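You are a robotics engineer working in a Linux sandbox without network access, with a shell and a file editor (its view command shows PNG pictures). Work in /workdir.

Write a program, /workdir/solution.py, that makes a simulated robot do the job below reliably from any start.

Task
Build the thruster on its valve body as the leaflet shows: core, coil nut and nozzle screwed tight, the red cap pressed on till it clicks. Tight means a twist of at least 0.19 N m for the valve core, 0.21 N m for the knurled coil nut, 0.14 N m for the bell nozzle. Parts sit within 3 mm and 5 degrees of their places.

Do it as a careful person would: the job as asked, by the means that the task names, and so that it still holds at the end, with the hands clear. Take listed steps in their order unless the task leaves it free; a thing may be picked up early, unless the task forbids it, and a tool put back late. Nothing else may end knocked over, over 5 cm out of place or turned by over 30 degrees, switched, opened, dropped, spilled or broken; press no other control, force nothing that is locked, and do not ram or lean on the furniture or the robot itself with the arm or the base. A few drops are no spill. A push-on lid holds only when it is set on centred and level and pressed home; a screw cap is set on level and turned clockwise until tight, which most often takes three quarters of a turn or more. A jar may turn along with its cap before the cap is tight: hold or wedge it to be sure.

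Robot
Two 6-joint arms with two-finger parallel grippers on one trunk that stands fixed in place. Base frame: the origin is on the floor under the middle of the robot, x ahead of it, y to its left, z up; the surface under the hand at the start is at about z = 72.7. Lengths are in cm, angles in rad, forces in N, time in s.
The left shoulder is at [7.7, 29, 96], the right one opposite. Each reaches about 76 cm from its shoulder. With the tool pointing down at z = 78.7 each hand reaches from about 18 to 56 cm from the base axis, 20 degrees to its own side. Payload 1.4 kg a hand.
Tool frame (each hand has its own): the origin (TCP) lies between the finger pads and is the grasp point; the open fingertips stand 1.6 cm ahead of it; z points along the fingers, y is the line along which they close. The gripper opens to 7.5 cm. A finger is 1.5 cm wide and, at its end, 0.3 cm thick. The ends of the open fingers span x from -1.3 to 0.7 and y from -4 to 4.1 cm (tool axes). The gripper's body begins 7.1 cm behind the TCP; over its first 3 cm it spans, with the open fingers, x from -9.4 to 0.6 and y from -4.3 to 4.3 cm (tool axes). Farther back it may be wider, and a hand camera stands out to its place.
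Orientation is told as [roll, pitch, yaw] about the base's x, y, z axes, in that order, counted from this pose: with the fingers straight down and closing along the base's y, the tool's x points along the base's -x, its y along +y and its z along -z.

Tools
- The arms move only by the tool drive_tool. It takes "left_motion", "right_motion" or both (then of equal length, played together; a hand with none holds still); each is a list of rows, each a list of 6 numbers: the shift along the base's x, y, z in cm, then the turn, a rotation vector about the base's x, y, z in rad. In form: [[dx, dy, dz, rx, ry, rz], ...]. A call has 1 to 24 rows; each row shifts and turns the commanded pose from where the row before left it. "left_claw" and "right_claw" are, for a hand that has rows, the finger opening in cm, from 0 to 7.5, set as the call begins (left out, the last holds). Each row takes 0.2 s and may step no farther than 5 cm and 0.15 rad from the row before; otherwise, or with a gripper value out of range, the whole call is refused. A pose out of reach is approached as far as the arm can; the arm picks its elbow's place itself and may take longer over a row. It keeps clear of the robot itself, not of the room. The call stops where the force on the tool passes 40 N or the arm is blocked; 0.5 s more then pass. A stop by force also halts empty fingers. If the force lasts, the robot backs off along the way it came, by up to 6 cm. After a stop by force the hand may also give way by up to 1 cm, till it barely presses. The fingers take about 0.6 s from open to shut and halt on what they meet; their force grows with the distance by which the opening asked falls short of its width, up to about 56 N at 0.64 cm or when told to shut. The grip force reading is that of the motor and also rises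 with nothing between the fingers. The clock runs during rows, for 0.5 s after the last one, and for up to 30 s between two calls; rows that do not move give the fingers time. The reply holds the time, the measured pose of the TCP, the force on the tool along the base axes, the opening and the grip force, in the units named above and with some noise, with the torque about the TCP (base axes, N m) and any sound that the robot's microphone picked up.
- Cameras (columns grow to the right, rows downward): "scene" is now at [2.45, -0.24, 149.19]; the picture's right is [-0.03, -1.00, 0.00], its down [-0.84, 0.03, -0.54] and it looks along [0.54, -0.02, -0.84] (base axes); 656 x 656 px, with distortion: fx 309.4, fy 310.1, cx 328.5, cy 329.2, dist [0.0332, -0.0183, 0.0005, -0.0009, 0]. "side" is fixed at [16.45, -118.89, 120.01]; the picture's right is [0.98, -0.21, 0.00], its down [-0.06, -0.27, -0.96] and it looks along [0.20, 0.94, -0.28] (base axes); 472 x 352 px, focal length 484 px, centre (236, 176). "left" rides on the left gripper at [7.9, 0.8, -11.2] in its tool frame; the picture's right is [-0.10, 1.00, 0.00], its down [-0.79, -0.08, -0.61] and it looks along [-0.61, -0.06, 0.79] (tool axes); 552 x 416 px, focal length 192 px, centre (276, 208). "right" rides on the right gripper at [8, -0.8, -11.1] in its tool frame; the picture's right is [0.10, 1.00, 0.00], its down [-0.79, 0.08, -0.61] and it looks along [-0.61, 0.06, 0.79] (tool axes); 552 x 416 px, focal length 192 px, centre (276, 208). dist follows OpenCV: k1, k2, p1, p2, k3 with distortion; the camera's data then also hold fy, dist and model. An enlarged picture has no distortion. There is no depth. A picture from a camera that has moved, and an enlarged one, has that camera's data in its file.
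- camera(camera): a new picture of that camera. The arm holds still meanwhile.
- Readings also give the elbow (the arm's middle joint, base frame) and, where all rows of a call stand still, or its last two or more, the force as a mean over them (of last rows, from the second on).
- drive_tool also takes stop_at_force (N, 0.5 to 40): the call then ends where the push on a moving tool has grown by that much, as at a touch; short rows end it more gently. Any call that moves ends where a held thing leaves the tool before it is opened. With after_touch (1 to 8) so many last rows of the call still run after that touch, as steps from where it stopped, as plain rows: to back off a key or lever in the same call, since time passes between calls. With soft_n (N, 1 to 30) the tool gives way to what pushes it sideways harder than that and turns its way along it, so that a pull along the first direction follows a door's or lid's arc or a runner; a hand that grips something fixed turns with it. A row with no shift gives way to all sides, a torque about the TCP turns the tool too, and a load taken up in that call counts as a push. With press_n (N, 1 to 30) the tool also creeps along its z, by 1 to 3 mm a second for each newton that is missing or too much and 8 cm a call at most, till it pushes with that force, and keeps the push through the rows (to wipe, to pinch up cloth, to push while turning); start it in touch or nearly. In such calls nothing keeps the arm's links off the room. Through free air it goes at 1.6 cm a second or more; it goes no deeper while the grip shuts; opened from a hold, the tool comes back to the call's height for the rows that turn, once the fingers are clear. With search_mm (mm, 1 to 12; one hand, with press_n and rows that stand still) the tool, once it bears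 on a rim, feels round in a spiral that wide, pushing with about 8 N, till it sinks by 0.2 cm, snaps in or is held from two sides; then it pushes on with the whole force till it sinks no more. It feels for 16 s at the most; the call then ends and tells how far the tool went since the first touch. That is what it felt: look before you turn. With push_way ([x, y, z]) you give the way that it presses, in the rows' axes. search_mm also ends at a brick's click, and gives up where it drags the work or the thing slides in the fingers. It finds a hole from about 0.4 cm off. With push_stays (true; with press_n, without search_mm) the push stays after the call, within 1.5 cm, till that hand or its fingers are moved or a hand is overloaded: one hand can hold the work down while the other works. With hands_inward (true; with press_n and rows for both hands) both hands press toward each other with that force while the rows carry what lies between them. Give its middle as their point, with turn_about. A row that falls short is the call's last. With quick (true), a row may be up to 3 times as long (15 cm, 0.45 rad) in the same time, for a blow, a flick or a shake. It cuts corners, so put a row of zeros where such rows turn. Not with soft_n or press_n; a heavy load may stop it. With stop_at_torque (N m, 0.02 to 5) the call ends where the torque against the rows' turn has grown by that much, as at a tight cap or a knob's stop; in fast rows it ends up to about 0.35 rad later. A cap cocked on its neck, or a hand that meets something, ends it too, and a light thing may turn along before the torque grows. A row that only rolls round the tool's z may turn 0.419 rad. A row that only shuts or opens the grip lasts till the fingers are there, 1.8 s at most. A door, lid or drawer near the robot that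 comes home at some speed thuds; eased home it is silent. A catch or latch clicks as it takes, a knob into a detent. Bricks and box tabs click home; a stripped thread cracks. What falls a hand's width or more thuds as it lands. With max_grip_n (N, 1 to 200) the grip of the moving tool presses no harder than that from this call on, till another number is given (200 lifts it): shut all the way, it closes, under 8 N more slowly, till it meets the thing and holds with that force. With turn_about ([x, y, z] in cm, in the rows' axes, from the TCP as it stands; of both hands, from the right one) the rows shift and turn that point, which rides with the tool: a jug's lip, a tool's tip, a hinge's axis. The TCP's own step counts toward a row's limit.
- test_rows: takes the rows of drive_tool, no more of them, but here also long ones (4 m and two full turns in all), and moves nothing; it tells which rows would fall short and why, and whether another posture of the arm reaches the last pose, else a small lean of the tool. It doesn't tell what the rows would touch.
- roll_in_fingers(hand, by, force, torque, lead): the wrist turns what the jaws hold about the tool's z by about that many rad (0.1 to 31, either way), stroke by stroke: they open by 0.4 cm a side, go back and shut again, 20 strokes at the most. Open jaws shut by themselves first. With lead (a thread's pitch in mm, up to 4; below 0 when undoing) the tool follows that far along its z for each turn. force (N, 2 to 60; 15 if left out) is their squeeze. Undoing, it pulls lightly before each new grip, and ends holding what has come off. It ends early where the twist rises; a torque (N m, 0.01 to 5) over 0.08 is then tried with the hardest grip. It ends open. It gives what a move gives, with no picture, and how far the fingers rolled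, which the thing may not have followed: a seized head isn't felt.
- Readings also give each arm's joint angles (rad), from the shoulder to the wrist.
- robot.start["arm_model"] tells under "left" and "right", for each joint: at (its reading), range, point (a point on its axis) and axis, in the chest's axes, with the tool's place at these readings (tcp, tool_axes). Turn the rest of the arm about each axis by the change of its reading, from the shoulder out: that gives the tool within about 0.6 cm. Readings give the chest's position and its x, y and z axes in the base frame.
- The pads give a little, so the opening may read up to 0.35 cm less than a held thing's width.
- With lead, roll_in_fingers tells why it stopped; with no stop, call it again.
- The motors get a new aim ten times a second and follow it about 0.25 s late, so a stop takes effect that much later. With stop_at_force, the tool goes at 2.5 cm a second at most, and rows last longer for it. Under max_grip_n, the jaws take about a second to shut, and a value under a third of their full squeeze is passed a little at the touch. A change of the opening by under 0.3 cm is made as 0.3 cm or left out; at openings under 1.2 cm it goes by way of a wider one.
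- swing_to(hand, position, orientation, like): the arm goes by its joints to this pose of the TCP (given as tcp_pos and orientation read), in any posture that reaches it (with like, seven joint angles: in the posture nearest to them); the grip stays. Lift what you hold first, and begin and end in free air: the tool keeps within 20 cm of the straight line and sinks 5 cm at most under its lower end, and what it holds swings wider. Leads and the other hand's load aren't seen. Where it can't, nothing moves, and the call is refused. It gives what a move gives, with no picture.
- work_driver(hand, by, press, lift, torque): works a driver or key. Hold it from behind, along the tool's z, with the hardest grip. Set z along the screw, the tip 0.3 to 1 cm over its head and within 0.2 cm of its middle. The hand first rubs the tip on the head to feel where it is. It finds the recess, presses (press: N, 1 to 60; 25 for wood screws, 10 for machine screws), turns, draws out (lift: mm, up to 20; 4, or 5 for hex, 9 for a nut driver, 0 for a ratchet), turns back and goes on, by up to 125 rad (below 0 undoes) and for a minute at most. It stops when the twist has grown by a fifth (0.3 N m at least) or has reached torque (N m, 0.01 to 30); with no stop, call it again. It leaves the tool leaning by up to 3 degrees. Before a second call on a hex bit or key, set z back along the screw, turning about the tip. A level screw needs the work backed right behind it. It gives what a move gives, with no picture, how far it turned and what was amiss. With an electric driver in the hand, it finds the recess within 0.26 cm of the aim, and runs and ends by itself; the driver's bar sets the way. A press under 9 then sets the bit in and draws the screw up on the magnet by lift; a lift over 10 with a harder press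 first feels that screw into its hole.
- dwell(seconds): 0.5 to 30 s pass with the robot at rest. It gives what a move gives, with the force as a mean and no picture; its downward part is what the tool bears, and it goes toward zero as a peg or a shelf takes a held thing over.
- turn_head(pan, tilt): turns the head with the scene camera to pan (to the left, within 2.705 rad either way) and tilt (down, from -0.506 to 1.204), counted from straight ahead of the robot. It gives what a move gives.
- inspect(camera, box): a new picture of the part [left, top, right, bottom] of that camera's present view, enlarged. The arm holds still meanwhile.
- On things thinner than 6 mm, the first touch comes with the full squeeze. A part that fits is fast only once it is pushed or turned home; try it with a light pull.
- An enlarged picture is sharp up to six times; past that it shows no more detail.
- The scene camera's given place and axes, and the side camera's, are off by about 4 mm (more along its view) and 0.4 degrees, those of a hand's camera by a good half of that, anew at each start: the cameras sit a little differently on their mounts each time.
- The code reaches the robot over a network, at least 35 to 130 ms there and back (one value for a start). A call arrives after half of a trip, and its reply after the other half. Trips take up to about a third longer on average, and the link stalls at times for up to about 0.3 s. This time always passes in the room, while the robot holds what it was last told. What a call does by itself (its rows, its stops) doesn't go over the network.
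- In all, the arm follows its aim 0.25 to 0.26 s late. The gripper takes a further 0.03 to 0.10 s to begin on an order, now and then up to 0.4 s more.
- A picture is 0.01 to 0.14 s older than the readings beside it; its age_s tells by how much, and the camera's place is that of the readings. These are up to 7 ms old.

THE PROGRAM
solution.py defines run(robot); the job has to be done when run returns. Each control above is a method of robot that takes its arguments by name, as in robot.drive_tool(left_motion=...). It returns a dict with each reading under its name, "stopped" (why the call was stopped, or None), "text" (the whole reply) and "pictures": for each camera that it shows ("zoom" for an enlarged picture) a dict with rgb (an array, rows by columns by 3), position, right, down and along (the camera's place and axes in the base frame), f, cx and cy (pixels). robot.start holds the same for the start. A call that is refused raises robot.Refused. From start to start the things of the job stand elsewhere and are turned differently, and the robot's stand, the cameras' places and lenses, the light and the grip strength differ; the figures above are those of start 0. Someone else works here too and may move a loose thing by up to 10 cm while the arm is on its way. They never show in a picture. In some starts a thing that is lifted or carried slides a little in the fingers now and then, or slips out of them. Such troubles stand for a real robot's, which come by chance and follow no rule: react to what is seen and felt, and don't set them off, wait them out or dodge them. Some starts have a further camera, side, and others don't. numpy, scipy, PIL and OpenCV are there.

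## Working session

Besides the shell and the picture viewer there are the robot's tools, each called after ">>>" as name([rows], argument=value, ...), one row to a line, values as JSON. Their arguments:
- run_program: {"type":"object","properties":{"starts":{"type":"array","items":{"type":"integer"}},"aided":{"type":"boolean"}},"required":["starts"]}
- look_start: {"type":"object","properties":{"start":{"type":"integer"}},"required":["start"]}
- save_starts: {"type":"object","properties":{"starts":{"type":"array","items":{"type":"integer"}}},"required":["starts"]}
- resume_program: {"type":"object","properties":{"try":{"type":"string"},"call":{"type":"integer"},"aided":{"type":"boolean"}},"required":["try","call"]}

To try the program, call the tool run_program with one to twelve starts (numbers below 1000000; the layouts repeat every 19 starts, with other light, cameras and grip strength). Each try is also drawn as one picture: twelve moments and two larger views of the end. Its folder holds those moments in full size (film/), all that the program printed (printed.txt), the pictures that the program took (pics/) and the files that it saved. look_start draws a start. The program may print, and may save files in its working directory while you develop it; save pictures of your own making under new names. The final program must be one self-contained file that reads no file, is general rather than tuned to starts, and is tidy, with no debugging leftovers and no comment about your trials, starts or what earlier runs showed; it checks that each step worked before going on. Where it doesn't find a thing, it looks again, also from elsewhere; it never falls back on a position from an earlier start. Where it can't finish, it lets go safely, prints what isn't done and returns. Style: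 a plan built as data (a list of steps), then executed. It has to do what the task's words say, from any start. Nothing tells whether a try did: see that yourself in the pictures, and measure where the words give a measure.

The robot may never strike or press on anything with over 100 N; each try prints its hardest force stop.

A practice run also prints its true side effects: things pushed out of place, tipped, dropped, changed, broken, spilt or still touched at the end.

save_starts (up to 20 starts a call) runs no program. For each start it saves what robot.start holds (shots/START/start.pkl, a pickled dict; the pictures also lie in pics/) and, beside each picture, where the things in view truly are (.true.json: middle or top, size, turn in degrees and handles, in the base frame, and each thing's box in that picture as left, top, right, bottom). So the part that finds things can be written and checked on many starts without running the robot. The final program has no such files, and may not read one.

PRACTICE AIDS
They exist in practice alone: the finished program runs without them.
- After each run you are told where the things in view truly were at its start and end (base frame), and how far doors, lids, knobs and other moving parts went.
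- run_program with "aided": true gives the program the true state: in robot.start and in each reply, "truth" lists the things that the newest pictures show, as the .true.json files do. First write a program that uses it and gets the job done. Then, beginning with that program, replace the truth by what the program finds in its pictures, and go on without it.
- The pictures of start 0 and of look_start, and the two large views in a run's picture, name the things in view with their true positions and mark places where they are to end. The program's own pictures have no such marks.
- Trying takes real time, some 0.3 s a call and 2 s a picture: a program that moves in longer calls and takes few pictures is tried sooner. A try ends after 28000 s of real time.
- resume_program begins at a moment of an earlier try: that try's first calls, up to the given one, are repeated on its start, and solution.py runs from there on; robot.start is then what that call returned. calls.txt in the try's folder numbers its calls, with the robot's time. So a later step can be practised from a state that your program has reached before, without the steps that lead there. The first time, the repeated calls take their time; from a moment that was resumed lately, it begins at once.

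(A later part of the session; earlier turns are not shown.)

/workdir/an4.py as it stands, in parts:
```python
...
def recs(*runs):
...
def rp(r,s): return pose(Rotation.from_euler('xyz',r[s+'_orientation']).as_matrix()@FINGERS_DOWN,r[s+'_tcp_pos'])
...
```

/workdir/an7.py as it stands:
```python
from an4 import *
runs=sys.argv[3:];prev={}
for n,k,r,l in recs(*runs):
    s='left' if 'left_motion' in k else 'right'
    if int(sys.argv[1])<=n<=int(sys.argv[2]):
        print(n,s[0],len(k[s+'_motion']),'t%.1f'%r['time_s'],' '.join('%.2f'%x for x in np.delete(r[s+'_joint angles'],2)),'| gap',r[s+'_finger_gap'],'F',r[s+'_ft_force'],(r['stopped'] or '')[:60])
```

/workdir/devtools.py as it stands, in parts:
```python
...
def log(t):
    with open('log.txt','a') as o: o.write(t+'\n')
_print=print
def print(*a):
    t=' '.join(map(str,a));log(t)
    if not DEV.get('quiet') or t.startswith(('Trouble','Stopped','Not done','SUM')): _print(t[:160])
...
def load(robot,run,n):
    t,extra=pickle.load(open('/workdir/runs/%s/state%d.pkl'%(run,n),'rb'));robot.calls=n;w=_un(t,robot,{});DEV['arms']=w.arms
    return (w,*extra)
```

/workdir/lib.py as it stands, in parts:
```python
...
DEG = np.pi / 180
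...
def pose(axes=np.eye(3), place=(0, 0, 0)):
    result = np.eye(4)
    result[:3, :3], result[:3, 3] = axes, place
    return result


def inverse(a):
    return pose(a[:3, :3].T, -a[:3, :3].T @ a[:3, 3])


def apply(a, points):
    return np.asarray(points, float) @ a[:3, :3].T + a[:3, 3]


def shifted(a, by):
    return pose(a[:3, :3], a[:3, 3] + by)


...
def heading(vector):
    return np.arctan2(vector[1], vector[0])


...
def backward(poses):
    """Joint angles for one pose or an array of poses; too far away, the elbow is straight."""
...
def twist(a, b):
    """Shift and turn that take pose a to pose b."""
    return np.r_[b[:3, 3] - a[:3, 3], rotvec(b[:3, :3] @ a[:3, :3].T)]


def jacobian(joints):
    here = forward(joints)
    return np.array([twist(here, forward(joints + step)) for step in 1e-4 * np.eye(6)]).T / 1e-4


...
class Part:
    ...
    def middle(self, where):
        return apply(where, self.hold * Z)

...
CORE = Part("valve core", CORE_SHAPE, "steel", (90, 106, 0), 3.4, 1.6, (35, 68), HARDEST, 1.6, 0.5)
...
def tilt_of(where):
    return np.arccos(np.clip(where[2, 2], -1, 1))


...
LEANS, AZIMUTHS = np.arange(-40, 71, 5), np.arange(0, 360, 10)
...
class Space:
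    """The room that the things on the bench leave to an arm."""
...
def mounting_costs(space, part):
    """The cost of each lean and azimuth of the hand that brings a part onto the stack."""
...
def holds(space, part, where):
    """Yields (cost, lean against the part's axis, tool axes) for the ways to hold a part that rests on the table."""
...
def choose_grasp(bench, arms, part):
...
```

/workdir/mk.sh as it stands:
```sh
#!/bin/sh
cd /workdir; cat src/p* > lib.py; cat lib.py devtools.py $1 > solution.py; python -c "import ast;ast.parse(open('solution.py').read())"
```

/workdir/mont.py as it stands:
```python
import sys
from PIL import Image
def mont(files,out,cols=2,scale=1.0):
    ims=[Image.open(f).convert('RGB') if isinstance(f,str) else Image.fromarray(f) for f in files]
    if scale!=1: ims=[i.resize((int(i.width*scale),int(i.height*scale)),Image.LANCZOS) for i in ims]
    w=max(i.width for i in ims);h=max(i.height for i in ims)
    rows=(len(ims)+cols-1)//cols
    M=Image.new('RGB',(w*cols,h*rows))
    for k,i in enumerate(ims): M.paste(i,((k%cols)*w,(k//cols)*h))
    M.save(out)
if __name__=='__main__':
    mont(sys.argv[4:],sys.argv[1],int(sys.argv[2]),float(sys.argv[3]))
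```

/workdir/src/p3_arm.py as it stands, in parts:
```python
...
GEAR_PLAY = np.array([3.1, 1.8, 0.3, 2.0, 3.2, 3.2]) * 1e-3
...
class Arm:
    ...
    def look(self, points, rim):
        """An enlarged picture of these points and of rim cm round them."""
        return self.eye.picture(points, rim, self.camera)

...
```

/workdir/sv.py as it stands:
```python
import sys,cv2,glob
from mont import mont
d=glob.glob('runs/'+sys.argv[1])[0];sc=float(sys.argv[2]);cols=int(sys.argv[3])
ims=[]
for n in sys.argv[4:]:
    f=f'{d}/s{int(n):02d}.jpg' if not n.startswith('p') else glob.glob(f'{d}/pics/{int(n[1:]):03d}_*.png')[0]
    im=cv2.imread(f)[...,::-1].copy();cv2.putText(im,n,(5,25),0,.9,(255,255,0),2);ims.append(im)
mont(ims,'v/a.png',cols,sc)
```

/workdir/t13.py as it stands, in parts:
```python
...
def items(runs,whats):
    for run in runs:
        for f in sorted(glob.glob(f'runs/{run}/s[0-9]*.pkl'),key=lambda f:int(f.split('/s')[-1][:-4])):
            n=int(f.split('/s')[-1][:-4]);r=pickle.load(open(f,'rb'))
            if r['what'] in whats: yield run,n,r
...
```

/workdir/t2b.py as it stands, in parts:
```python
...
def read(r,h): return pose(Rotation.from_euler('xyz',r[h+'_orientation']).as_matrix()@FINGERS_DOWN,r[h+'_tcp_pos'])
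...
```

```bash
cd /workdir; export OMP_NUM_THREADS=1 OPENBLAS_NUM_THREADS=1; cat > an12.py <<'E'
from an4 import *
import re
np.set_printoptions(precision=2)
run=sys.argv[1]
R={n:r for n,k,r,l in recs(run)}
calls=[l.split() for l in open(f'runs/{run}/calls.txt') if l[0].isdigit()]
ins=[int(c[0]) for c in calls if c[3]=='inspect']
js=sorted(glob.glob(f'runs/{run}/pics/*_zoom.json'))
out=[]
for n,f in zip(ins,js):
    j=json.load(open(f));p=np.array(j['position'])
    if p[2]>140: continue
    r=R[max(m for m in R if m<n)]
    s=min(('left','right'),key=lambda s:abs(np.linalg.norm(p-r[s+'_tcp_pos'])-13.7))
    out.append((n,s,apply(inverse(rp(r,s)),p),rp(r,s)[:3,:3],n-max(m for m in R if m<n)))
med={s:np.median([o[2] for o in out if o[1]==s],axis=0) for s in('left','right')};print(med)
d=np.array([np.linalg.norm(o[2]-med[o[1]]) for o in out]);print(np.percentile(d,[50,75,90,99]))
for o in out:
    if int(sys.argv[2])<=o[0]<=int(sys.argv[3]): print(o[0],o[1][0],o[4],o[3]@(o[2]-med[o[1]]))
E
python an12.py 031_start32 8 90;python an12.py 031_start32 445 485
```

```text
{'left': array([  7.93,   0.73, -11.31]), 'right': array([  7.96,  -0.77, -11.27])}
[0.05 0.06 0.07 0.11]
10 l 1 [-0.06 -0.01 -0.03]
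11 l 2 [-0.05 -0.01 -0.02]
14 l 1 [-0.04 -0.07 -0.04]
15 l 2 [-0.05 -0.07 -0.05]
17 l 1 [-0.05 -0.01  0.00]
18 l 2 [-0.05 -0.01  0.00]
20 l 1 [ 0.02 -0.02 -0.03]
21 l 2 [ 0.09 -0.03 -0.04]
25 r 1 [ 0.01 -0.09 -0.01]
26 r 2 [ 0.01 -0.08 -0.01]
28 r 1 [-0.02 -0.02 -0.03]
29 r 2 [-0.02 -0.04 -0.03]
31 r 1 [ 0.03 -0.06  0.01]
32 r 2 [ 0.03 -0.04  0.01]
34 r 1 [ 0.03 -0.04 -0.00]
35 r 2 [ 0.06 -0.06 -0.00]
40 r 1 [ 0.04 -0.04 -0.01]
46 r 1 [-0.02 -0.04  0.00]
48 r 1 [ 0.05 -0.02  0.01]
49 r 2 [ 0.07 -0.01  0.00]
57 r 1 [ 0.03 -0.05 -0.00]
60 r 1 [-0.00 -0.04 -0.01]
63 r 1 [ 0.02 -0.05 -0.01]
66 r 1 [-0.01 -0.05 -0.02]
67 r 2 [-0.02 -0.09  0.00]
77 r 1 [ 0.02 -0.05  0.02]
79 r 1 [ 0.02 -0.04  0.00]
80 r 2 [ 0.02 -0.04  0.00]
81 r 3 [ 0.02 -0.04  0.00]
84 r 1 [-0.00 -0.06 -0.02]
85 r 2 [-0.02 -0.06 -0.01]
90 r 1 [ 0.02 -0.03 -0.00]
{'left': array([  7.93,   0.73, -11.31]), 'right': array([  7.96,  -0.77, -11.27])}
[0.05 0.06 0.07 0.11]
449 r 1 [ 0.00 -0.07  0.04]
451 r 1 [-0.01 -0.04 -0.02]
452 r 2 [-0.03 -0.04 -0.03]
462 r 1 [-0.04 -0.02 -0.03]
465 r 1 [0.01 0.01 0.00]
468 r 1 [0.01 0.00 0.02]
471 r 1 [-0.03 -0.02  0.01]
472 r 2 [-0.05 -0.02  0.03]
481 r 1 [ 0.01 -0.03  0.01]
482 r 2 [ 0.01 -0.03  0.01]
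483 r 3 [ 0.01 -0.03  0.01]
```

```bash
cd /workdir; export OMP_NUM_THREADS=1 OPENBLAS_NUM_THREADS=1; cat > an13.py <<'E'
# fit gear play per start and arm from all stack looks
from an4 import *
import re
np.set_printoptions(precision=1)
def errs(run):
    f=sorted(glob.glob(f'runs/{run}/state*.pkl'),key=lambda f:int(re.findall(r'state(\d+)',f)[0]))[0]
    t,_=pickle.load(open(f,'rb'));err={}
    def walk(t):
        if t[0]=='obj':
            if t[1]=='Arm': err[t[3]['side'][1]]=t[3]['errors'][1]
            for v in t[3].values(): walk(v)
        elif t[0]=='list': [walk(v) for v in t[1]]
    walk(t);return err
def looks(run):
    R={n:r for n,k,r,l in recs(run)};E=errs(run);out={'left':[],'right':[]}
    for l in open(f'runs/{run}/log.txt'):
        m=re.match(r'(\s*)(\d+)@\d+ stack (\S+).*<(\d+)>',l)
        if not m or float(m[3])<0.45: continue
        d=pickle.load(open(f'runs/{run}/s{int(m[4]):02d}.pkl','rb'));n=int(m[2])
        s,tool,gap=min(d['tools'],key=lambda t:np.linalg.norm(t[1][:3,3]-d['pose'][:3,3]))
        base=np.array([6,30 if s=='left' else -30,96.]);e=E[s]
        q=backward(shifted(tool,-base-e[6:9]));read=backward(shifted(rp(R[max(c for c in R if c<n)],s),-base))
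        out[s].append(dict(n=n,q=q,s=(read-q+e[:6])/GEAR_PLAY,tool=tool,where=d['where'],body=d['ctx']['body'],held=d['ctx']['held'] is not None,part=d['ctx']['part'],base=base+e[6:9]))
    return out
def system(L):
    A,B,S=[],[],[]
    for d in L:
        p=apply(d['body'],4*Z);J=jacobian(d['q']).copy()
        J[:3]+=np.cross(J[3:].T,p-d['tool'][:3,3]).T
        off=twist(d['where']@pose(place=4*Z),d['body']@pose(place=4*Z))
        A.append(np.c_[J,np.eye(6),J*d['s']]);B.append(off)
    return np.array(A),np.array(B)
W=1/np.array([.08,.08,.1,.3*DEG,.3*DEG,.3*DEG])
if __name__=='__main__':
  for run in sorted(sum((glob.glob('runs/'+a) for a in sys.argv[1:]),[])):
    run=run[5:]
    for s,L in looks(run).items():
        if len(L)<8: continue
        A,B=system(L);res=[]
        for cols,pri in((12,[.02]*6+[1]*3+[.01]*3),(18,[.02]*6+[1]*3+[.01]*3+[.01]*6)):
            a=np.vstack([(A[:,:,:cols]*W[None,:,None]).reshape(-1,cols),np.diag(1/np.array(pri))]);b=np.r_[(B*W).ravel(),np.zeros(cols)]
            x=np.linalg.lstsq(a,b,rcond=None)[0];r=B-A[:,:,:cols]@x;res.append(np.sqrt((r[:,:3]**2).mean(0))*10)
        sd=np.sqrt(np.diag(np.linalg.inv(a.T@a)))
        print(run,s[0],len(L),'rms mm',np.std(B[:,:3],axis=0)*10,res[0],res[1],'play',(GEAR_PLAY-x[12:])*1e3,'+-',sd[12:]*1e3)
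E
python an13.py '028_*' '029_*' '031_*'
```

```text
028_start1 l 33 rms mm [1.4 2.0 1.2] [0.9 1.7 0.8] [0.8 1.3 0.6] play [ 2.1 -0.3 -0.0  0.1  4.2  1.8] +- [0.7 0.3 0.0 0.3 0.8 1.0]
028_start1 r 38 rms mm [0.8 1.1 1.2] [0.8 0.9 1.2] [0.6 0.8 1.1] play [3.4 1.6 0.2 1.3 2.9 1.9] +- [0.3 0.2 0.0 0.3 0.6 1.0]
028_start4 l 23 rms mm [0.8 1.6 0.9] [0.7 1.4 0.9] [0.7 0.8 0.7] play [1.2 0.7 0.1 1.2 4.5 1.8] +- [0.6 0.2 0.0 0.2 1.0 0.6]
029_start29 l 56 rms mm [1.3 1.1 0.9] [0.8 0.9 0.9] [0.8 0.6 0.7] play [ 3.0  1.2  0.9 -0.2  1.2  0.9] +- [0.3 0.3 0.4 0.6 0.5 0.8]
029_start30 l 53 rms mm [1.1 0.9 0.9] [0.9 0.8 1.0] [0.7 0.7 0.8] play [2.9 1.8 1.4 0.2 2.0 0.4] +- [0.3 0.3 0.5 0.7 0.5 0.8]
029_start41 l 63 rms mm [0.6 1.6 1.1] [0.6 1.3 0.8] [0.6 0.9 0.6] play [0.0 1.2 0.8 1.4 1.5 1.1] +- [0.3 0.3 0.4 0.5 0.5 0.7]
029_start42 l 38 rms mm [1.3 1.6 1.4] [1.1 1.3 0.9] [0.9 1.0 0.4] play [ 0.9  0.3  0.2 -1.3  4.3  1.7] +- [0.6 0.3 0.5 0.7 0.7 0.8]
029_start42 r 35 rms mm [1.5 2.1 1.5] [1.4 1.0 1.3] [0.7 0.6 0.9] play [-1.6  1.2  2.3  0.6 -1.0 -1.4] +- [0.4 0.5 0.7 0.8 1.0 1.2]
031_start31 l 91 rms mm [0.8 1.5 0.9] [0.8 1.2 0.8] [0.4 0.8 0.5] play [ 0.2  0.7  0.7  0.1  1.0 -0.4] +- [0.2 0.2 0.4 0.5 0.4 0.5]
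031_start32 l 31 rms mm [1.1 1.8 1.0] [0.9 1.6 1.0] [0.6 1.2 0.3] play [ 1.2  0.3  0.3 -0.4  2.7  0.7] +- [0.4 0.3 0.9 1.1 0.7 1.1]
031_start32 r 73 rms mm [1.4 2.2 1.1] [1.3 1.9 1.1] [0.6 1.1 0.8] play [-0.7  0.8  1.2  1.0  1.8  0.5] +- [0.2 0.2 0.4 0.5 0.5 0.6]
031_start33 r 65 rms mm [0.9 1.7 1.3] [0.9 1.0 1.0] [0.8 0.9 0.8] play [1.8 1.4 1.1 0.8 1.3 1.9] +- [0.3 0.3 0.5 0.6 0.6 0.7]
031_start34 l 97 rms mm [0.9 1.5 1.2] [0.8 1.2 0.9] [0.6 0.9 0.7] play [-0.3  0.6  0.8  1.0  1.0  1.2] +- [0.3 0.2 0.4 0.5 0.4 0.5]
```

```bash
cd /workdir; export OMP_NUM_THREADS=1 OPENBLAS_NUM_THREADS=1; cat > t17.py <<'E'
from dv import *
import lib
exec(open('devtools.py').read().replace("def print(","def _p2("))
class Rb: calls=0
w,=load(Rb(),'031_start32',85)
for n in (29,30,32,34,36,38,40):
    d=pickle.load(open(f'runs/031_start32/s{n:02d}.pkl','rb'));W=d['where']
    w.bench.loose[CORE]=W
    g=choose_grasp(w.bench,w.arms,CORE)
    print(n,CORE.middle(W),'head %.0f tilt %.0f'%(heading(W[:3,2])/DEG,tilt_of(W)/DEG),'->',g.cost,g.arm.side,None if g.lay is None else (CORE.middle(g.lay),heading(g.lay[:3,2])/DEG), 'lean',np.arccos(-g.axes[2,2])/DEG)
print({p.name:W[:3,3] for p,W in w.bench.loose.items()})
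E
python t17.py
```

```text
29 [ 61.26 -16.    74.82] head 36 tilt 91 -> 8.243007574287647 right (array([ 32.  , -27.  ,  74.84]), np.float64(-59.99999999999999)) lean 45.0
30 [ 59.68 -13.77  75.28] head 24 tilt 107 -> 8.615803795582778 right (array([ 32.  , -27.  ,  74.84]), np.float64(-59.99999999999999)) lean 35.0
32 [ 33.34 -27.46  74.89] head -61 tilt 107 -> 8.0241079927081 right (array([ 32.  , -18.  ,  74.84]), np.float64(-59.99999999999999)) lean 4.999999999999992
34 [ 31.07 -19.26  74.94] head -60 tilt 106 -> 7.999830117965686 right (array([ 32.  , -18.  ,  74.84]), np.float64(-59.99999999999999)) lean 10.000000000000012
36 [ 33.14 -18.3   74.97] head -66 tilt 107 -> 7.995703053834808 right (array([ 32.  , -27.  ,  74.84]), np.float64(90.0)) lean 14.999999999999995
38 [ 31.5  -26.28  74.94] head 87 tilt 107 -> 7.998900603226515 right (array([ 32.  , -18.  ,  74.84]), np.float64(-59.99999999999999)) lean 10.000000000000012
40 [ 31.96 -17.81  74.75] head -59 tilt 91 -> 1.540942563592913 right None lean 35.0
{'cap': array([44.46, 24.9 , 72.56]), 'coil': array([45.2 , 14.66, 72.71]), 'shield': array([33.62,  7.9 , 72.56]), 'coil nut': array([ 44.41, -18.7 ,  72.66]), 'valve core': array([ 31.15, -16.43,  74.77]), 'nozzle': array([40.51, -0.13, 73.84])}
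```

```bash
cd /workdir; export OMP_NUM_THREADS=1 OPENBLAS_NUM_THREADS=1; cat >> t17.py <<'E'
for n in (32,34,36,38):
  W=pickle.load(open(f'runs/031_start32/s{n:02d}.pkl','rb'))['where'];w.bench.loose[CORE]=W
  for arm in w.arms:
    sp=Space(w.bench,arm,CORE)
    if n==32: print(arm.side,dict((int(a),round(float(b),1)) for a,b in zip(LEANS,mounting_costs(sp,CORE).min(1)) if np.isfinite(b)))
    print(n,arm.side,[(int(l),round(float(c),1)) for c,l,a in holds(sp,CORE,W) if 0<l<90])
E
python t17.py | tail -10; python sv.py 031_start32 0.6 4 29 30 31 32 33 34 40 41
```

```text
left {35: 0.4, 40: 0.2, 45: 0.3, 50: 0.8, 55: 8.4}
32 left []
right {35: 0.3, 40: 0.2, 45: 0.3, 50: 0.5, 55: 1.0, 60: 4.9}
32 right [(65, 3.0), (70, 0.7), (75, 0.5), (80, 0.4), (85, 0.3)]
34 left []
34 right [(65, 2.2), (70, 0.5), (75, 0.3), (80, 0.3), (85, 0.3)]
36 left []
36 right [(65, 2.0), (70, 0.4), (75, 0.3), (80, 0.3), (85, 0.3)]
38 left []
38 right [(65, 2.3), (70, 0.5), (75, 0.3), (80, 0.3), (85, 0.3)]
```

View /workdir/v/a.png

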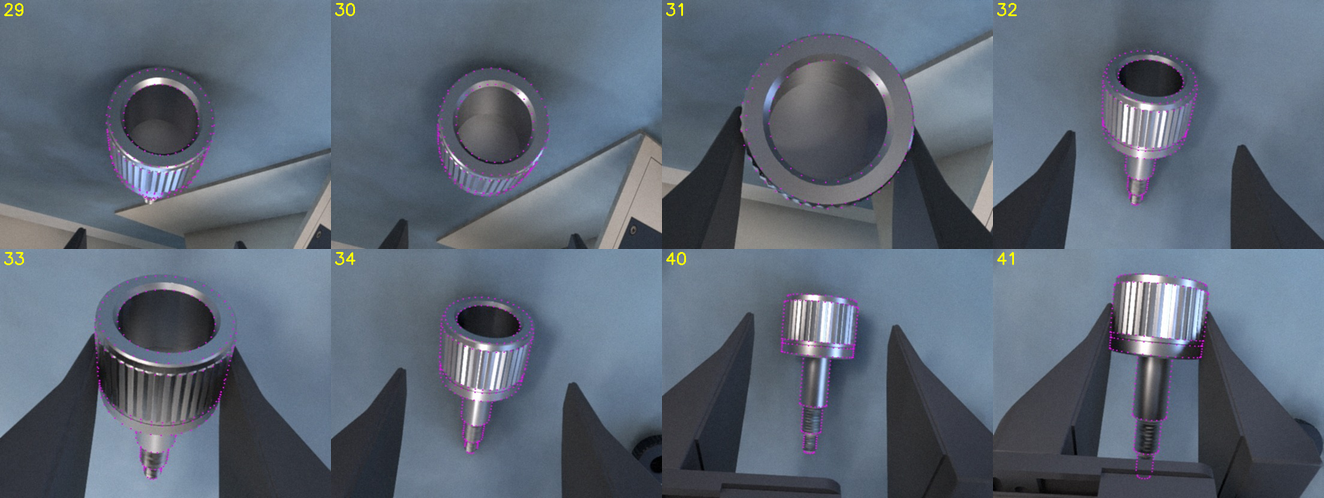

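```bash
cd /workdir; grep -H "grasp.*via\|Trouble" runs/02[89]_*/log.txt runs/031_*/log.txt | cut -c1-130; grep -v "^  [0-9]" runs/031_start34/log.txt | cut -c1-150 | grep -A8 "grasp valve core" | head -30;  grep -B6 -A8 "Trouble" runs/031_start31/log.txt | cut -c1-150
```

```text
runs/028_start1/log.txt:Trouble: the fingers did not close on the nozzle
runs/028_start1/log.txt:Trouble: the fingers did not close on the nozzle
runs/028_start1/log.txt:Trouble: the fingers did not close on the nozzle
runs/028_start1/log.txt:Trouble: the fingers did not close on the nozzle
runs/028_start1/log.txt:Trouble: the fingers did not close on the nozzle
runs/028_start1/log.txt:Trouble: the fingers did not close on the nozzle
runs/028_start1/log.txt:Trouble: the fingers did not close on the nozzle
runs/028_start4/log.txt:Trouble: the right hand's camera does not make out the valve body
runs/028_start4/log.txt:Trouble: the right hand's camera does not make out the valve body
runs/028_start4/log.txt:Trouble: the right hand's camera does not make out the valve body
runs/028_start4/log.txt:Trouble: the right hand's camera does not make out the valve body
runs/028_start4/log.txt:Trouble: the right hand's camera does not make out the valve body
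runs/028_start4/log.txt:Trouble: the right hand's camera does not make out the valve body
runs/028_start4/log.txt:Trouble: the right hand's camera does not make out the valve body
runs/029_start29/log.txt:63@88 grasp valve core right 8.12 via
runs/029_start29/log.txt:404@696 grasp nozzle left 7.28 via
runs/029_start30/log.txt:67@93 grasp valve core right 7.67 via
runs/029_start30/log.txt:Trouble: the fingers do not get round the coil nut
runs/029_start41/log.txt:396@698 grasp nozzle right 7.22 via
runs/029_start41/log.txt:Trouble: the fingers do not get round the nozzle
runs/029_start42/log.txt:Trouble: the fingers do not get round the coil
runs/029_start42/log.txt:Trouble: the fingers do not get round the coil nut
runs/029_start42/log.txt:Trouble: the fingers do not get round the coil nut
runs/031_start31/log.txt:69@99 grasp valve core right 7.74 via
runs/031_start31/log.txt:506@843 grasp nozzle left 7.33 via
runs/031_start31/log.txt:Trouble: the nozzle is not in the hand
runs/031_start31/log.txt:517@859 grasp nozzle left 7.29 via
runs/031_start31/log.txt:Trouble: the fingers do not close round the nozzle
runs/031_start32/log.txt:88@118 grasp valve core right 8.25 via
runs/031_start32/log.txt:Trouble: the valve core is not in the hand
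runs/031_start32/log.txt:99@137 grasp valve core right 8.48 via
runs/031_start32/log.txt:116@165 grasp valve core right 7.99 via
runs/031_start32/log.txt:132@186 grasp valve core right 7.96 via
runs/031_start32/log.txt:147@208 grasp valve core right 7.96 via
runs/031_start32/log.txt:Trouble: there is no good hold on the valve core
runs/031_start32/log.txt:168@244 grasp valve core right 7.95 via
runs/031_start32/log.txt:Trouble: the coil is not in the hand
runs/031_start32/log.txt:650@1064 grasp nozzle right 7.33 via
runs/031_start32/log.txt:Trouble: the nozzle is not in the hand
runs/031_start32/log.txt:Trouble: the nozzle is not in the hand
runs/031_start34/log.txt:66@95 grasp valve core left 7.79 via
runs/031_start34/log.txt:Trouble: the coil nut is no longer where it was
runs/031_start34/log.txt:Trouble: the nozzle is not in the hand
runs/031_start34/log.txt:Trouble: the nozzle is not in the hand
runs/031_start34/log.txt:Trouble: the nozzle is not in the hand
runs/031_start34/log.txt:Trouble: the nozzle is not in the hand
runs/031_start34/log.txt:Trouble: the nozzle is not in the hand
runs/031_start34/log.txt:Trouble: the nozzle is not in the hand
66@95 grasp valve core left 7.79 via
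68@104 hover 0.62 [-0.26 -0.13 0.21] <27>
74@110 hold 4.08 [0.52 0.53 0.53] [0.12 -0.01 1.28] 0.57 <28>
82@124 survey [0.78 0.79 0.83 0.91 0.55 0.55]
82@124 grasp valve core left 1.25 
84@131 hover 0.69 [-0.73 -0.01 0.03] <29>
91@138 hold 4.08 [0.72 0.73 0.73] [0.17 -0.02 1.34] 0.51 <30>
STATE 91
91@138 offer 10.00 0.35
93@144 hold 4.08 [0.68 0.69 0.69] [0.17 -0.02 1.35] 0.09 <31>
94@144 stack 0.62 [-0.03 0.02 0.06 0.17 -0.22 0.35] <32>
99@149 settled [-0.02 0.01 6.35]
105@158 wriggle 0.20 4.49 [-0.15 0.03 3.91] T [57.0, 9.0, 81.1] y88.0 t0
STATE 503
506@843 survey [0.81 0.65]
506@843 grasp nozzle left 7.33 via
508@848 hover 0.72 [-0.40 0.39 0.14] <155>
  510@850 down [0.16 -0.02 0.08]
  511@851 at part [-0.10 -0.01 0.13]
Trouble: the nozzle is not in the hand
517@859 survey [0.80 0.65]
517@859 grasp nozzle left 7.29 via
519@864 hover 0.71 [-0.42 0.41 -0.11] <156>
  521@867 down [-0.02 -0.14 0.03]
  522@868 at part [0.07 0.07 0.11]
525@870 hold 3.65 [0.70 0.72 0.72] [-0.01 0.01 1.23] 0.14 <157>
533@882 survey [0.80 0.69]
533@882 grasp nozzle left 0.73 
--
  634@1078 stack 0.67 [-0.23 -0.05 -0.18 0.15 0.29 -0.06] <196>
  634@1078 mounted 0.61 [-0.02 -0.03 -0.00] <197>
  634@1078 back [0.03 0.57 -0.21]
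  636@1083 stack 0.69 [0.22 -0.20 0.18 -0.32 -0.40 0.08] <198>
  636@1083 mounted 0.59 [-0.01 -0.03 0.02] <199>
  636@1083 back [0.38 0.41 0.31]
Trouble: the fingers do not close round the nozzle
  640@1088 stack 0.65 [0.03 -0.08 -0.21 -0.11 -0.03 -0.03] <200>
640@1088 mounted 0.68 [-0.06 0.02 0.04] <201>
  642@1091 down [-0.25 0.08 -0.26]
  644@1093 at part [-0.12 0.06 -0.06]
644@1093 strokes left 7.57 50.00 40.00 120.00
  647@1098 stack 0.69 [-0.03 0.32 0.22 0.27 0.17 0.02] <202>
  647@1098 mounted 0.59 [-0.02 -0.04 0.02] <203>
  647@1098 back [0.20 -0.09 0.10]
```

```bash
cd /workdir; export OMP_NUM_THREADS=1 OPENBLAS_NUM_THREADS=1; python an7.py 509 515 031_start31; python an7.py 91 97 031_start32; python an7.py 358 366 031_start32; python sv.py 031_start31 0.8 3 155 156 157; sed -n '/^5[0-9][0-9]@.*grasp nozzle left 0.73/,$p' runs/031_start31/log.txt | grep "back\|stroke\|Trouble" | cut -c1-100 | head -70
```

```text
509 l 5 t849.4 -0.54 0.60 1.94 0.44 1.58 0.21 | gap 5.58 F [0.3, -0.2, 1.0] 
510 l 2 t850.4 -0.54 0.62 1.93 0.41 1.57 0.20 | gap 5.58 F [-2.5, -0.9, 0.5] 
511 l 2 t851.3 -0.54 0.63 1.93 0.41 1.58 0.19 | gap 5.58 F [-1.4, -1.2, 0.8] 
512 l 1 t852.3 -0.54 0.63 1.93 0.41 1.57 0.19 | gap 1.84 F [-1.0, -1.8, 1.7] 
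513 l 1 t853.4 -0.54 0.63 1.93 0.41 1.57 0.19 | gap 5.63 F [-1.1, -0.8, -0.1] 
514 l 5 t855.0 -0.54 0.53 1.89 0.55 1.57 0.19 | gap 5.63 F [0.7, -0.7, -1.0] 
515 l 15 t858.9 -0.90 -0.04 1.76 1.22 1.54 0.04 | gap 5.63 F [-2.0, -0.7, -0.5] 
91 r 4 t126.7 0.17 0.97 1.41 0.04 1.21 -0.37 | gap 6.08 F [0.5, 0.4, 1.6] 
92 r 2 t127.7 0.17 0.99 1.42 0.01 1.21 -0.36 | gap 6.08 F [0.5, 0.4, 0.7] 
93 r 1 t128.9 0.17 0.99 1.42 0.00 1.21 -0.36 | gap 4.11 F [-0.7, -1.5, 3.8] 
94 r 5 t130.5 0.17 0.91 1.41 0.07 1.21 -0.36 | gap 3.22 F [-0.7, 0.4, -1.8] 
95 r 1 t131.7 0.17 0.91 1.41 0.07 1.21 -0.36 | gap 6.1 F [-0.2, 1.0, -1.2] 
96 r 2 t132.7 0.17 0.91 1.41 0.10 1.21 -0.36 | gap 6.1 F [0.1, -0.4, -2.3] 
97 r 18 t136.8 -0.85 -0.04 1.76 1.24 1.54 0.03 | gap 6.1 F [1.2, -2.1, 0.1] 
358 l 5 t579.1 0.20 0.68 1.97 0.08 1.08 -0.65 | gap 5.8 F [0.6, -0.2, 0.8] 
359 l 2 t580.0 0.20 0.71 1.96 0.05 1.07 -0.65 | gap 5.8 F [-0.7, -0.9, 2.1] 
360 l 2 t581.0 0.20 0.71 1.96 0.03 1.07 -0.63 | gap 5.8 F [0.0, 0.2, 0.7] 
361 l 2 t581.9 0.20 0.71 1.97 0.04 1.07 -0.64 | gap 5.8 F [0.9, 0.2, -0.2] 
362 l 1 t583.7 0.20 0.71 1.97 0.04 1.07 -0.64 | gap 3.87 F [1.2, -0.8, 1.5] 
363 l 4 t585.1 0.20 0.61 1.96 0.15 1.07 -0.64 | gap 2.41 F [-0.3, -0.4, -1.3] stopped in row 4 (left hand): the held thing left the tool; 
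364 l 1 t586.1 0.20 0.61 1.96 0.15 1.07 -0.64 | gap 5.79 F [-0.7, 0.5, -0.1] 
365 l 2 t587.0 0.20 0.58 1.95 0.19 1.07 -0.64 | gap 5.79 F [-1.3, -1.0, -1.4] 
366 l 24 t592.7 -0.63 -0.10 1.91 1.15 1.42 -0.21 | gap 5.79 F [0.7, -0.9, -0.1] 
558@915 strokes left 7.56 50.00 40.00 120.00
  562@922 back [0.07 0.03 -0.70]
  564@927 back [0.18 0.12 0.20]
  566@932 stroke 0.34 3.66 114.00 0.09
  570@940 back [0.04 0.05 0.01]
  572@946 stroke 0.28 3.60 114.00 0.07
  576@953 back [0.10 0.27 -0.04]
  578@960 stroke 0.25 3.62 114.00 0.06
  582@967 back [0.18 0.18 0.05]
  584@973 stroke 0.22 3.66 114.00 0.03
  588@980 back [-0.16 0.43 -0.11]
  590@985 back [0.29 0.12 0.43]
  592@990 back [0.13 0.33 -0.25]
  594@993 stroke 0.17 3.68 38.00 0.06
  595@996 stroke 0.17 3.68 76.00 0.06
  596@998 stroke 0.17 3.68 114.00 0.04
  600@1005 back [0.20 0.30 0.02]
  602@1010 stroke 0.14 3.68 38.00 0.06
  603@1012 stroke 0.14 3.68 76.00 0.07
  604@1014 stroke 0.14 3.68 114.00 0.06
  608@1022 back [0.09 0.18 0.03]
  610@1026 stroke 0.08 3.65 38.00 0.04
  611@1028 stroke 0.08 3.65 76.00 0.08
  612@1031 stroke 0.08 3.65 114.00 0.07
  616@1038 back [0.16 0.59 -0.22]
  618@1043 back [0.08 0.52 0.32]
  620@1048 back [0.39 0.48 0.08]
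  622@1052 back [0.28 0.37 0.14]
  624@1057 stroke 0.05 3.66 38.00 0.06
  625@1059 stroke 0.05 3.66 76.00 0.08
  626@1062 stroke 0.05 3.66 114.00 0.07
  630@1069 back [0.14 0.60 -0.17]
  632@1074 back [0.14 0.27 0.22]
  634@1078 back [0.03 0.57 -0.21]
  636@1083 back [0.38 0.41 0.31]
Trouble: the fingers do not close round the nozzle
644@1093 strokes left 7.57 50.00 40.00 120.00
  647@1098 back [0.20 -0.09 0.10]
  649@1102 stroke 0.02 3.63 38.00 0.15
651@1104 stroke 0.02 3.66 76.00 0.93 T [57.0, 9.0, 86.9] y-102.0 t0
  654@1110 back [0.18 0.07 0.16]
657@1114 stroke 0.00 3.58 38.00 0.86 T [57.0, 9.0, 86.9] y-102.0 t0
673@1129 strokes left 7.52 50.00 40.00 120.00
  676@1134 back [0.02 0.32 -0.21]
  678@1138 back [0.10 0.22 0.28]
  680@1143 back [0.06 0.33 0.06]
683@1147 stroke 0.01 3.60 38.00 1.00 T [57.0, 9.0, 86.9] y-102.0 t0
  686@1152 back [0.06 0.07 -0.02]
689@1156 stroke -0.01 3.58 38.00 0.87 T [57.0, 9.0, 86.9] y-102.0 t0
```

View /workdir/v/a.png

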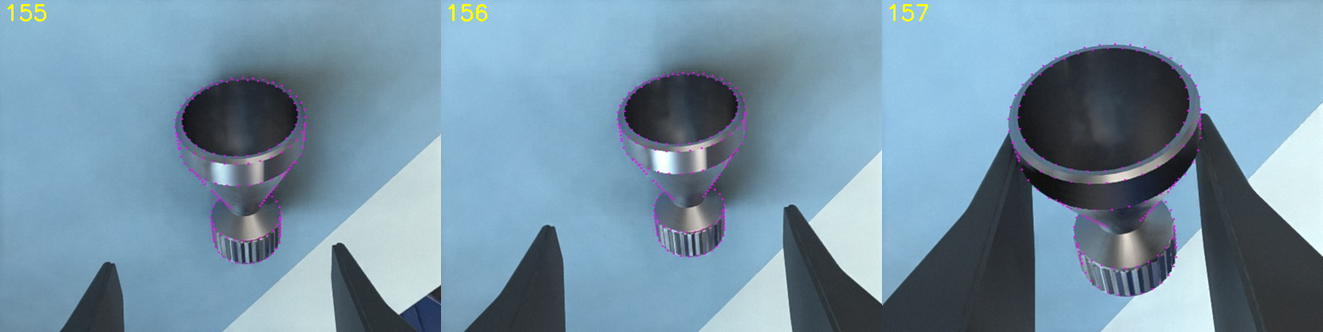

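```bash
cd /workdir; export OMP_NUM_THREADS=1 OPENBLAS_NUM_THREADS=1; cp -r src src_ctx5
cat > an14.py <<'E'
from an13 import *
num=np.zeros((6,6));den=np.zeros(6)
for run in sorted(glob.glob('runs/02[89]_*')+glob.glob('runs/031_*')):
    for s,L in looks(run[5:]).items():
        if len(L)<8: continue
        A,B=system(L);pri=[.02]*6+[1]*3+[.01]*3+[.002]*6
        a=np.vstack([(A*W[None,:,None]).reshape(-1,18),np.diag(1/np.array(pri))]);b=np.r_[(B*W).ravel(),np.zeros(18)]
        x=np.linalg.lstsq(a,b,rcond=None)[0];num+=np.eye(6);den+=GEAR_PLAY-x[12:]
print(den/num[0,0]*1e3)
E
python an14.py; grep -h "mounted" runs/029_*/log.txt runs/031_*/log.txt | grep -v "^  " | awk '{print $6}' | tr -d ']' | sort -n | uniq -c | tr '\n' ';'; grep -h "stroke .* T " runs/031_*/log.txt | cut -c1-60 | awk '{print $3,$4,$6}' | tr '\n' ';'
```

```text
[1.2 0.9 0.8 0.6 2.3 1.3]
      1 -0.12;      1 -0.11;      1 -0.10;      5 -0.09;      3 -0.08;      2 -0.07;      1 -0.06;      4 -0.05;      2 -0.04;      8 -0.03;      3 -0.02;      6 -0.01;      3 -0.00;      6 0.00;      7 0.01;      3 0.02;      2 0.03;      2 0.04;      2 0.06;      2 0.07;      2 0.08;      1 0.19;      1 0.32;      1 0.37;      1 0.99;      1 1.01;      1 1.02;0.08 4.10 0.33;-0.00 4.14 0.68;-0.00 4.14 0.61;0.04 4.14 0.67;0.01 4.14 0.67;0.01 2.83 0.67;-0.01 2.80 0.50;-0.00 2.80 0.66;-0.01 2.78 0.50;0.02 3.66 0.93;0.00 3.58 0.86;0.01 3.60 1.00;-0.01 3.58 0.87;0.01 4.11 1.06;0.00 4.07 1.01;0.02 4.10 1.01;-0.03 4.07 0.96;0.01 2.86 0.43;-0.01 2.88 0.57;-0.01 2.88 0.55;-0.02 2.88 0.56;0.01 3.60 0.31;0.02 3.54 0.20;0.01 3.69 0.78;0.01 3.60 0.73;0.01 3.69 0.79;-0.01 3.70 0.76;-0.02 4.12 0.39;-0.07 4.09 0.86;-0.05 4.12 1.03;-0.06 4.09 0.80;0.00 2.87 0.29;0.00 2.81 0.77;-0.01 2.81 0.33;-0.01 2.81 0.61;-0.02 2.81 0.39;-0.01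 2.81 0.29;-0.01 2.81 0.57;0.03 3.60 0.73;0.02 3.56 0.74;-0.03 3.60 0.94;-0.01 3.56 0.72;0.01 4.11 0.58;-0.04 4.14 0.84;-0.03 4.14 0.79;-0.03 4.14 0.81;0.01 2.88 0.34;0.01 2.88 0.54;-0.00 2.82 0.64;-0.01 2.82 0.73;-0.01 2.82 0.66;0.01 3.63 0.83;-0.01 3.51 0.30;-0.00 3.69 0.43;-0.02 3.54 0.21;-0.00 3.69 0.46;-0.02 3.69 0.49;-0.01 3.69 0.53;-0.01 3.54 0.24;-0.02 3.54 0.27;-0.02 3.54 0.27;-0.01 3.54 0.27;-0.02 3.57 0.23;-0.01 3.69 0.48;-0.01 3.69 0.50;-0.02 3.69 0.46;-0.01 3.69 0.29;
```

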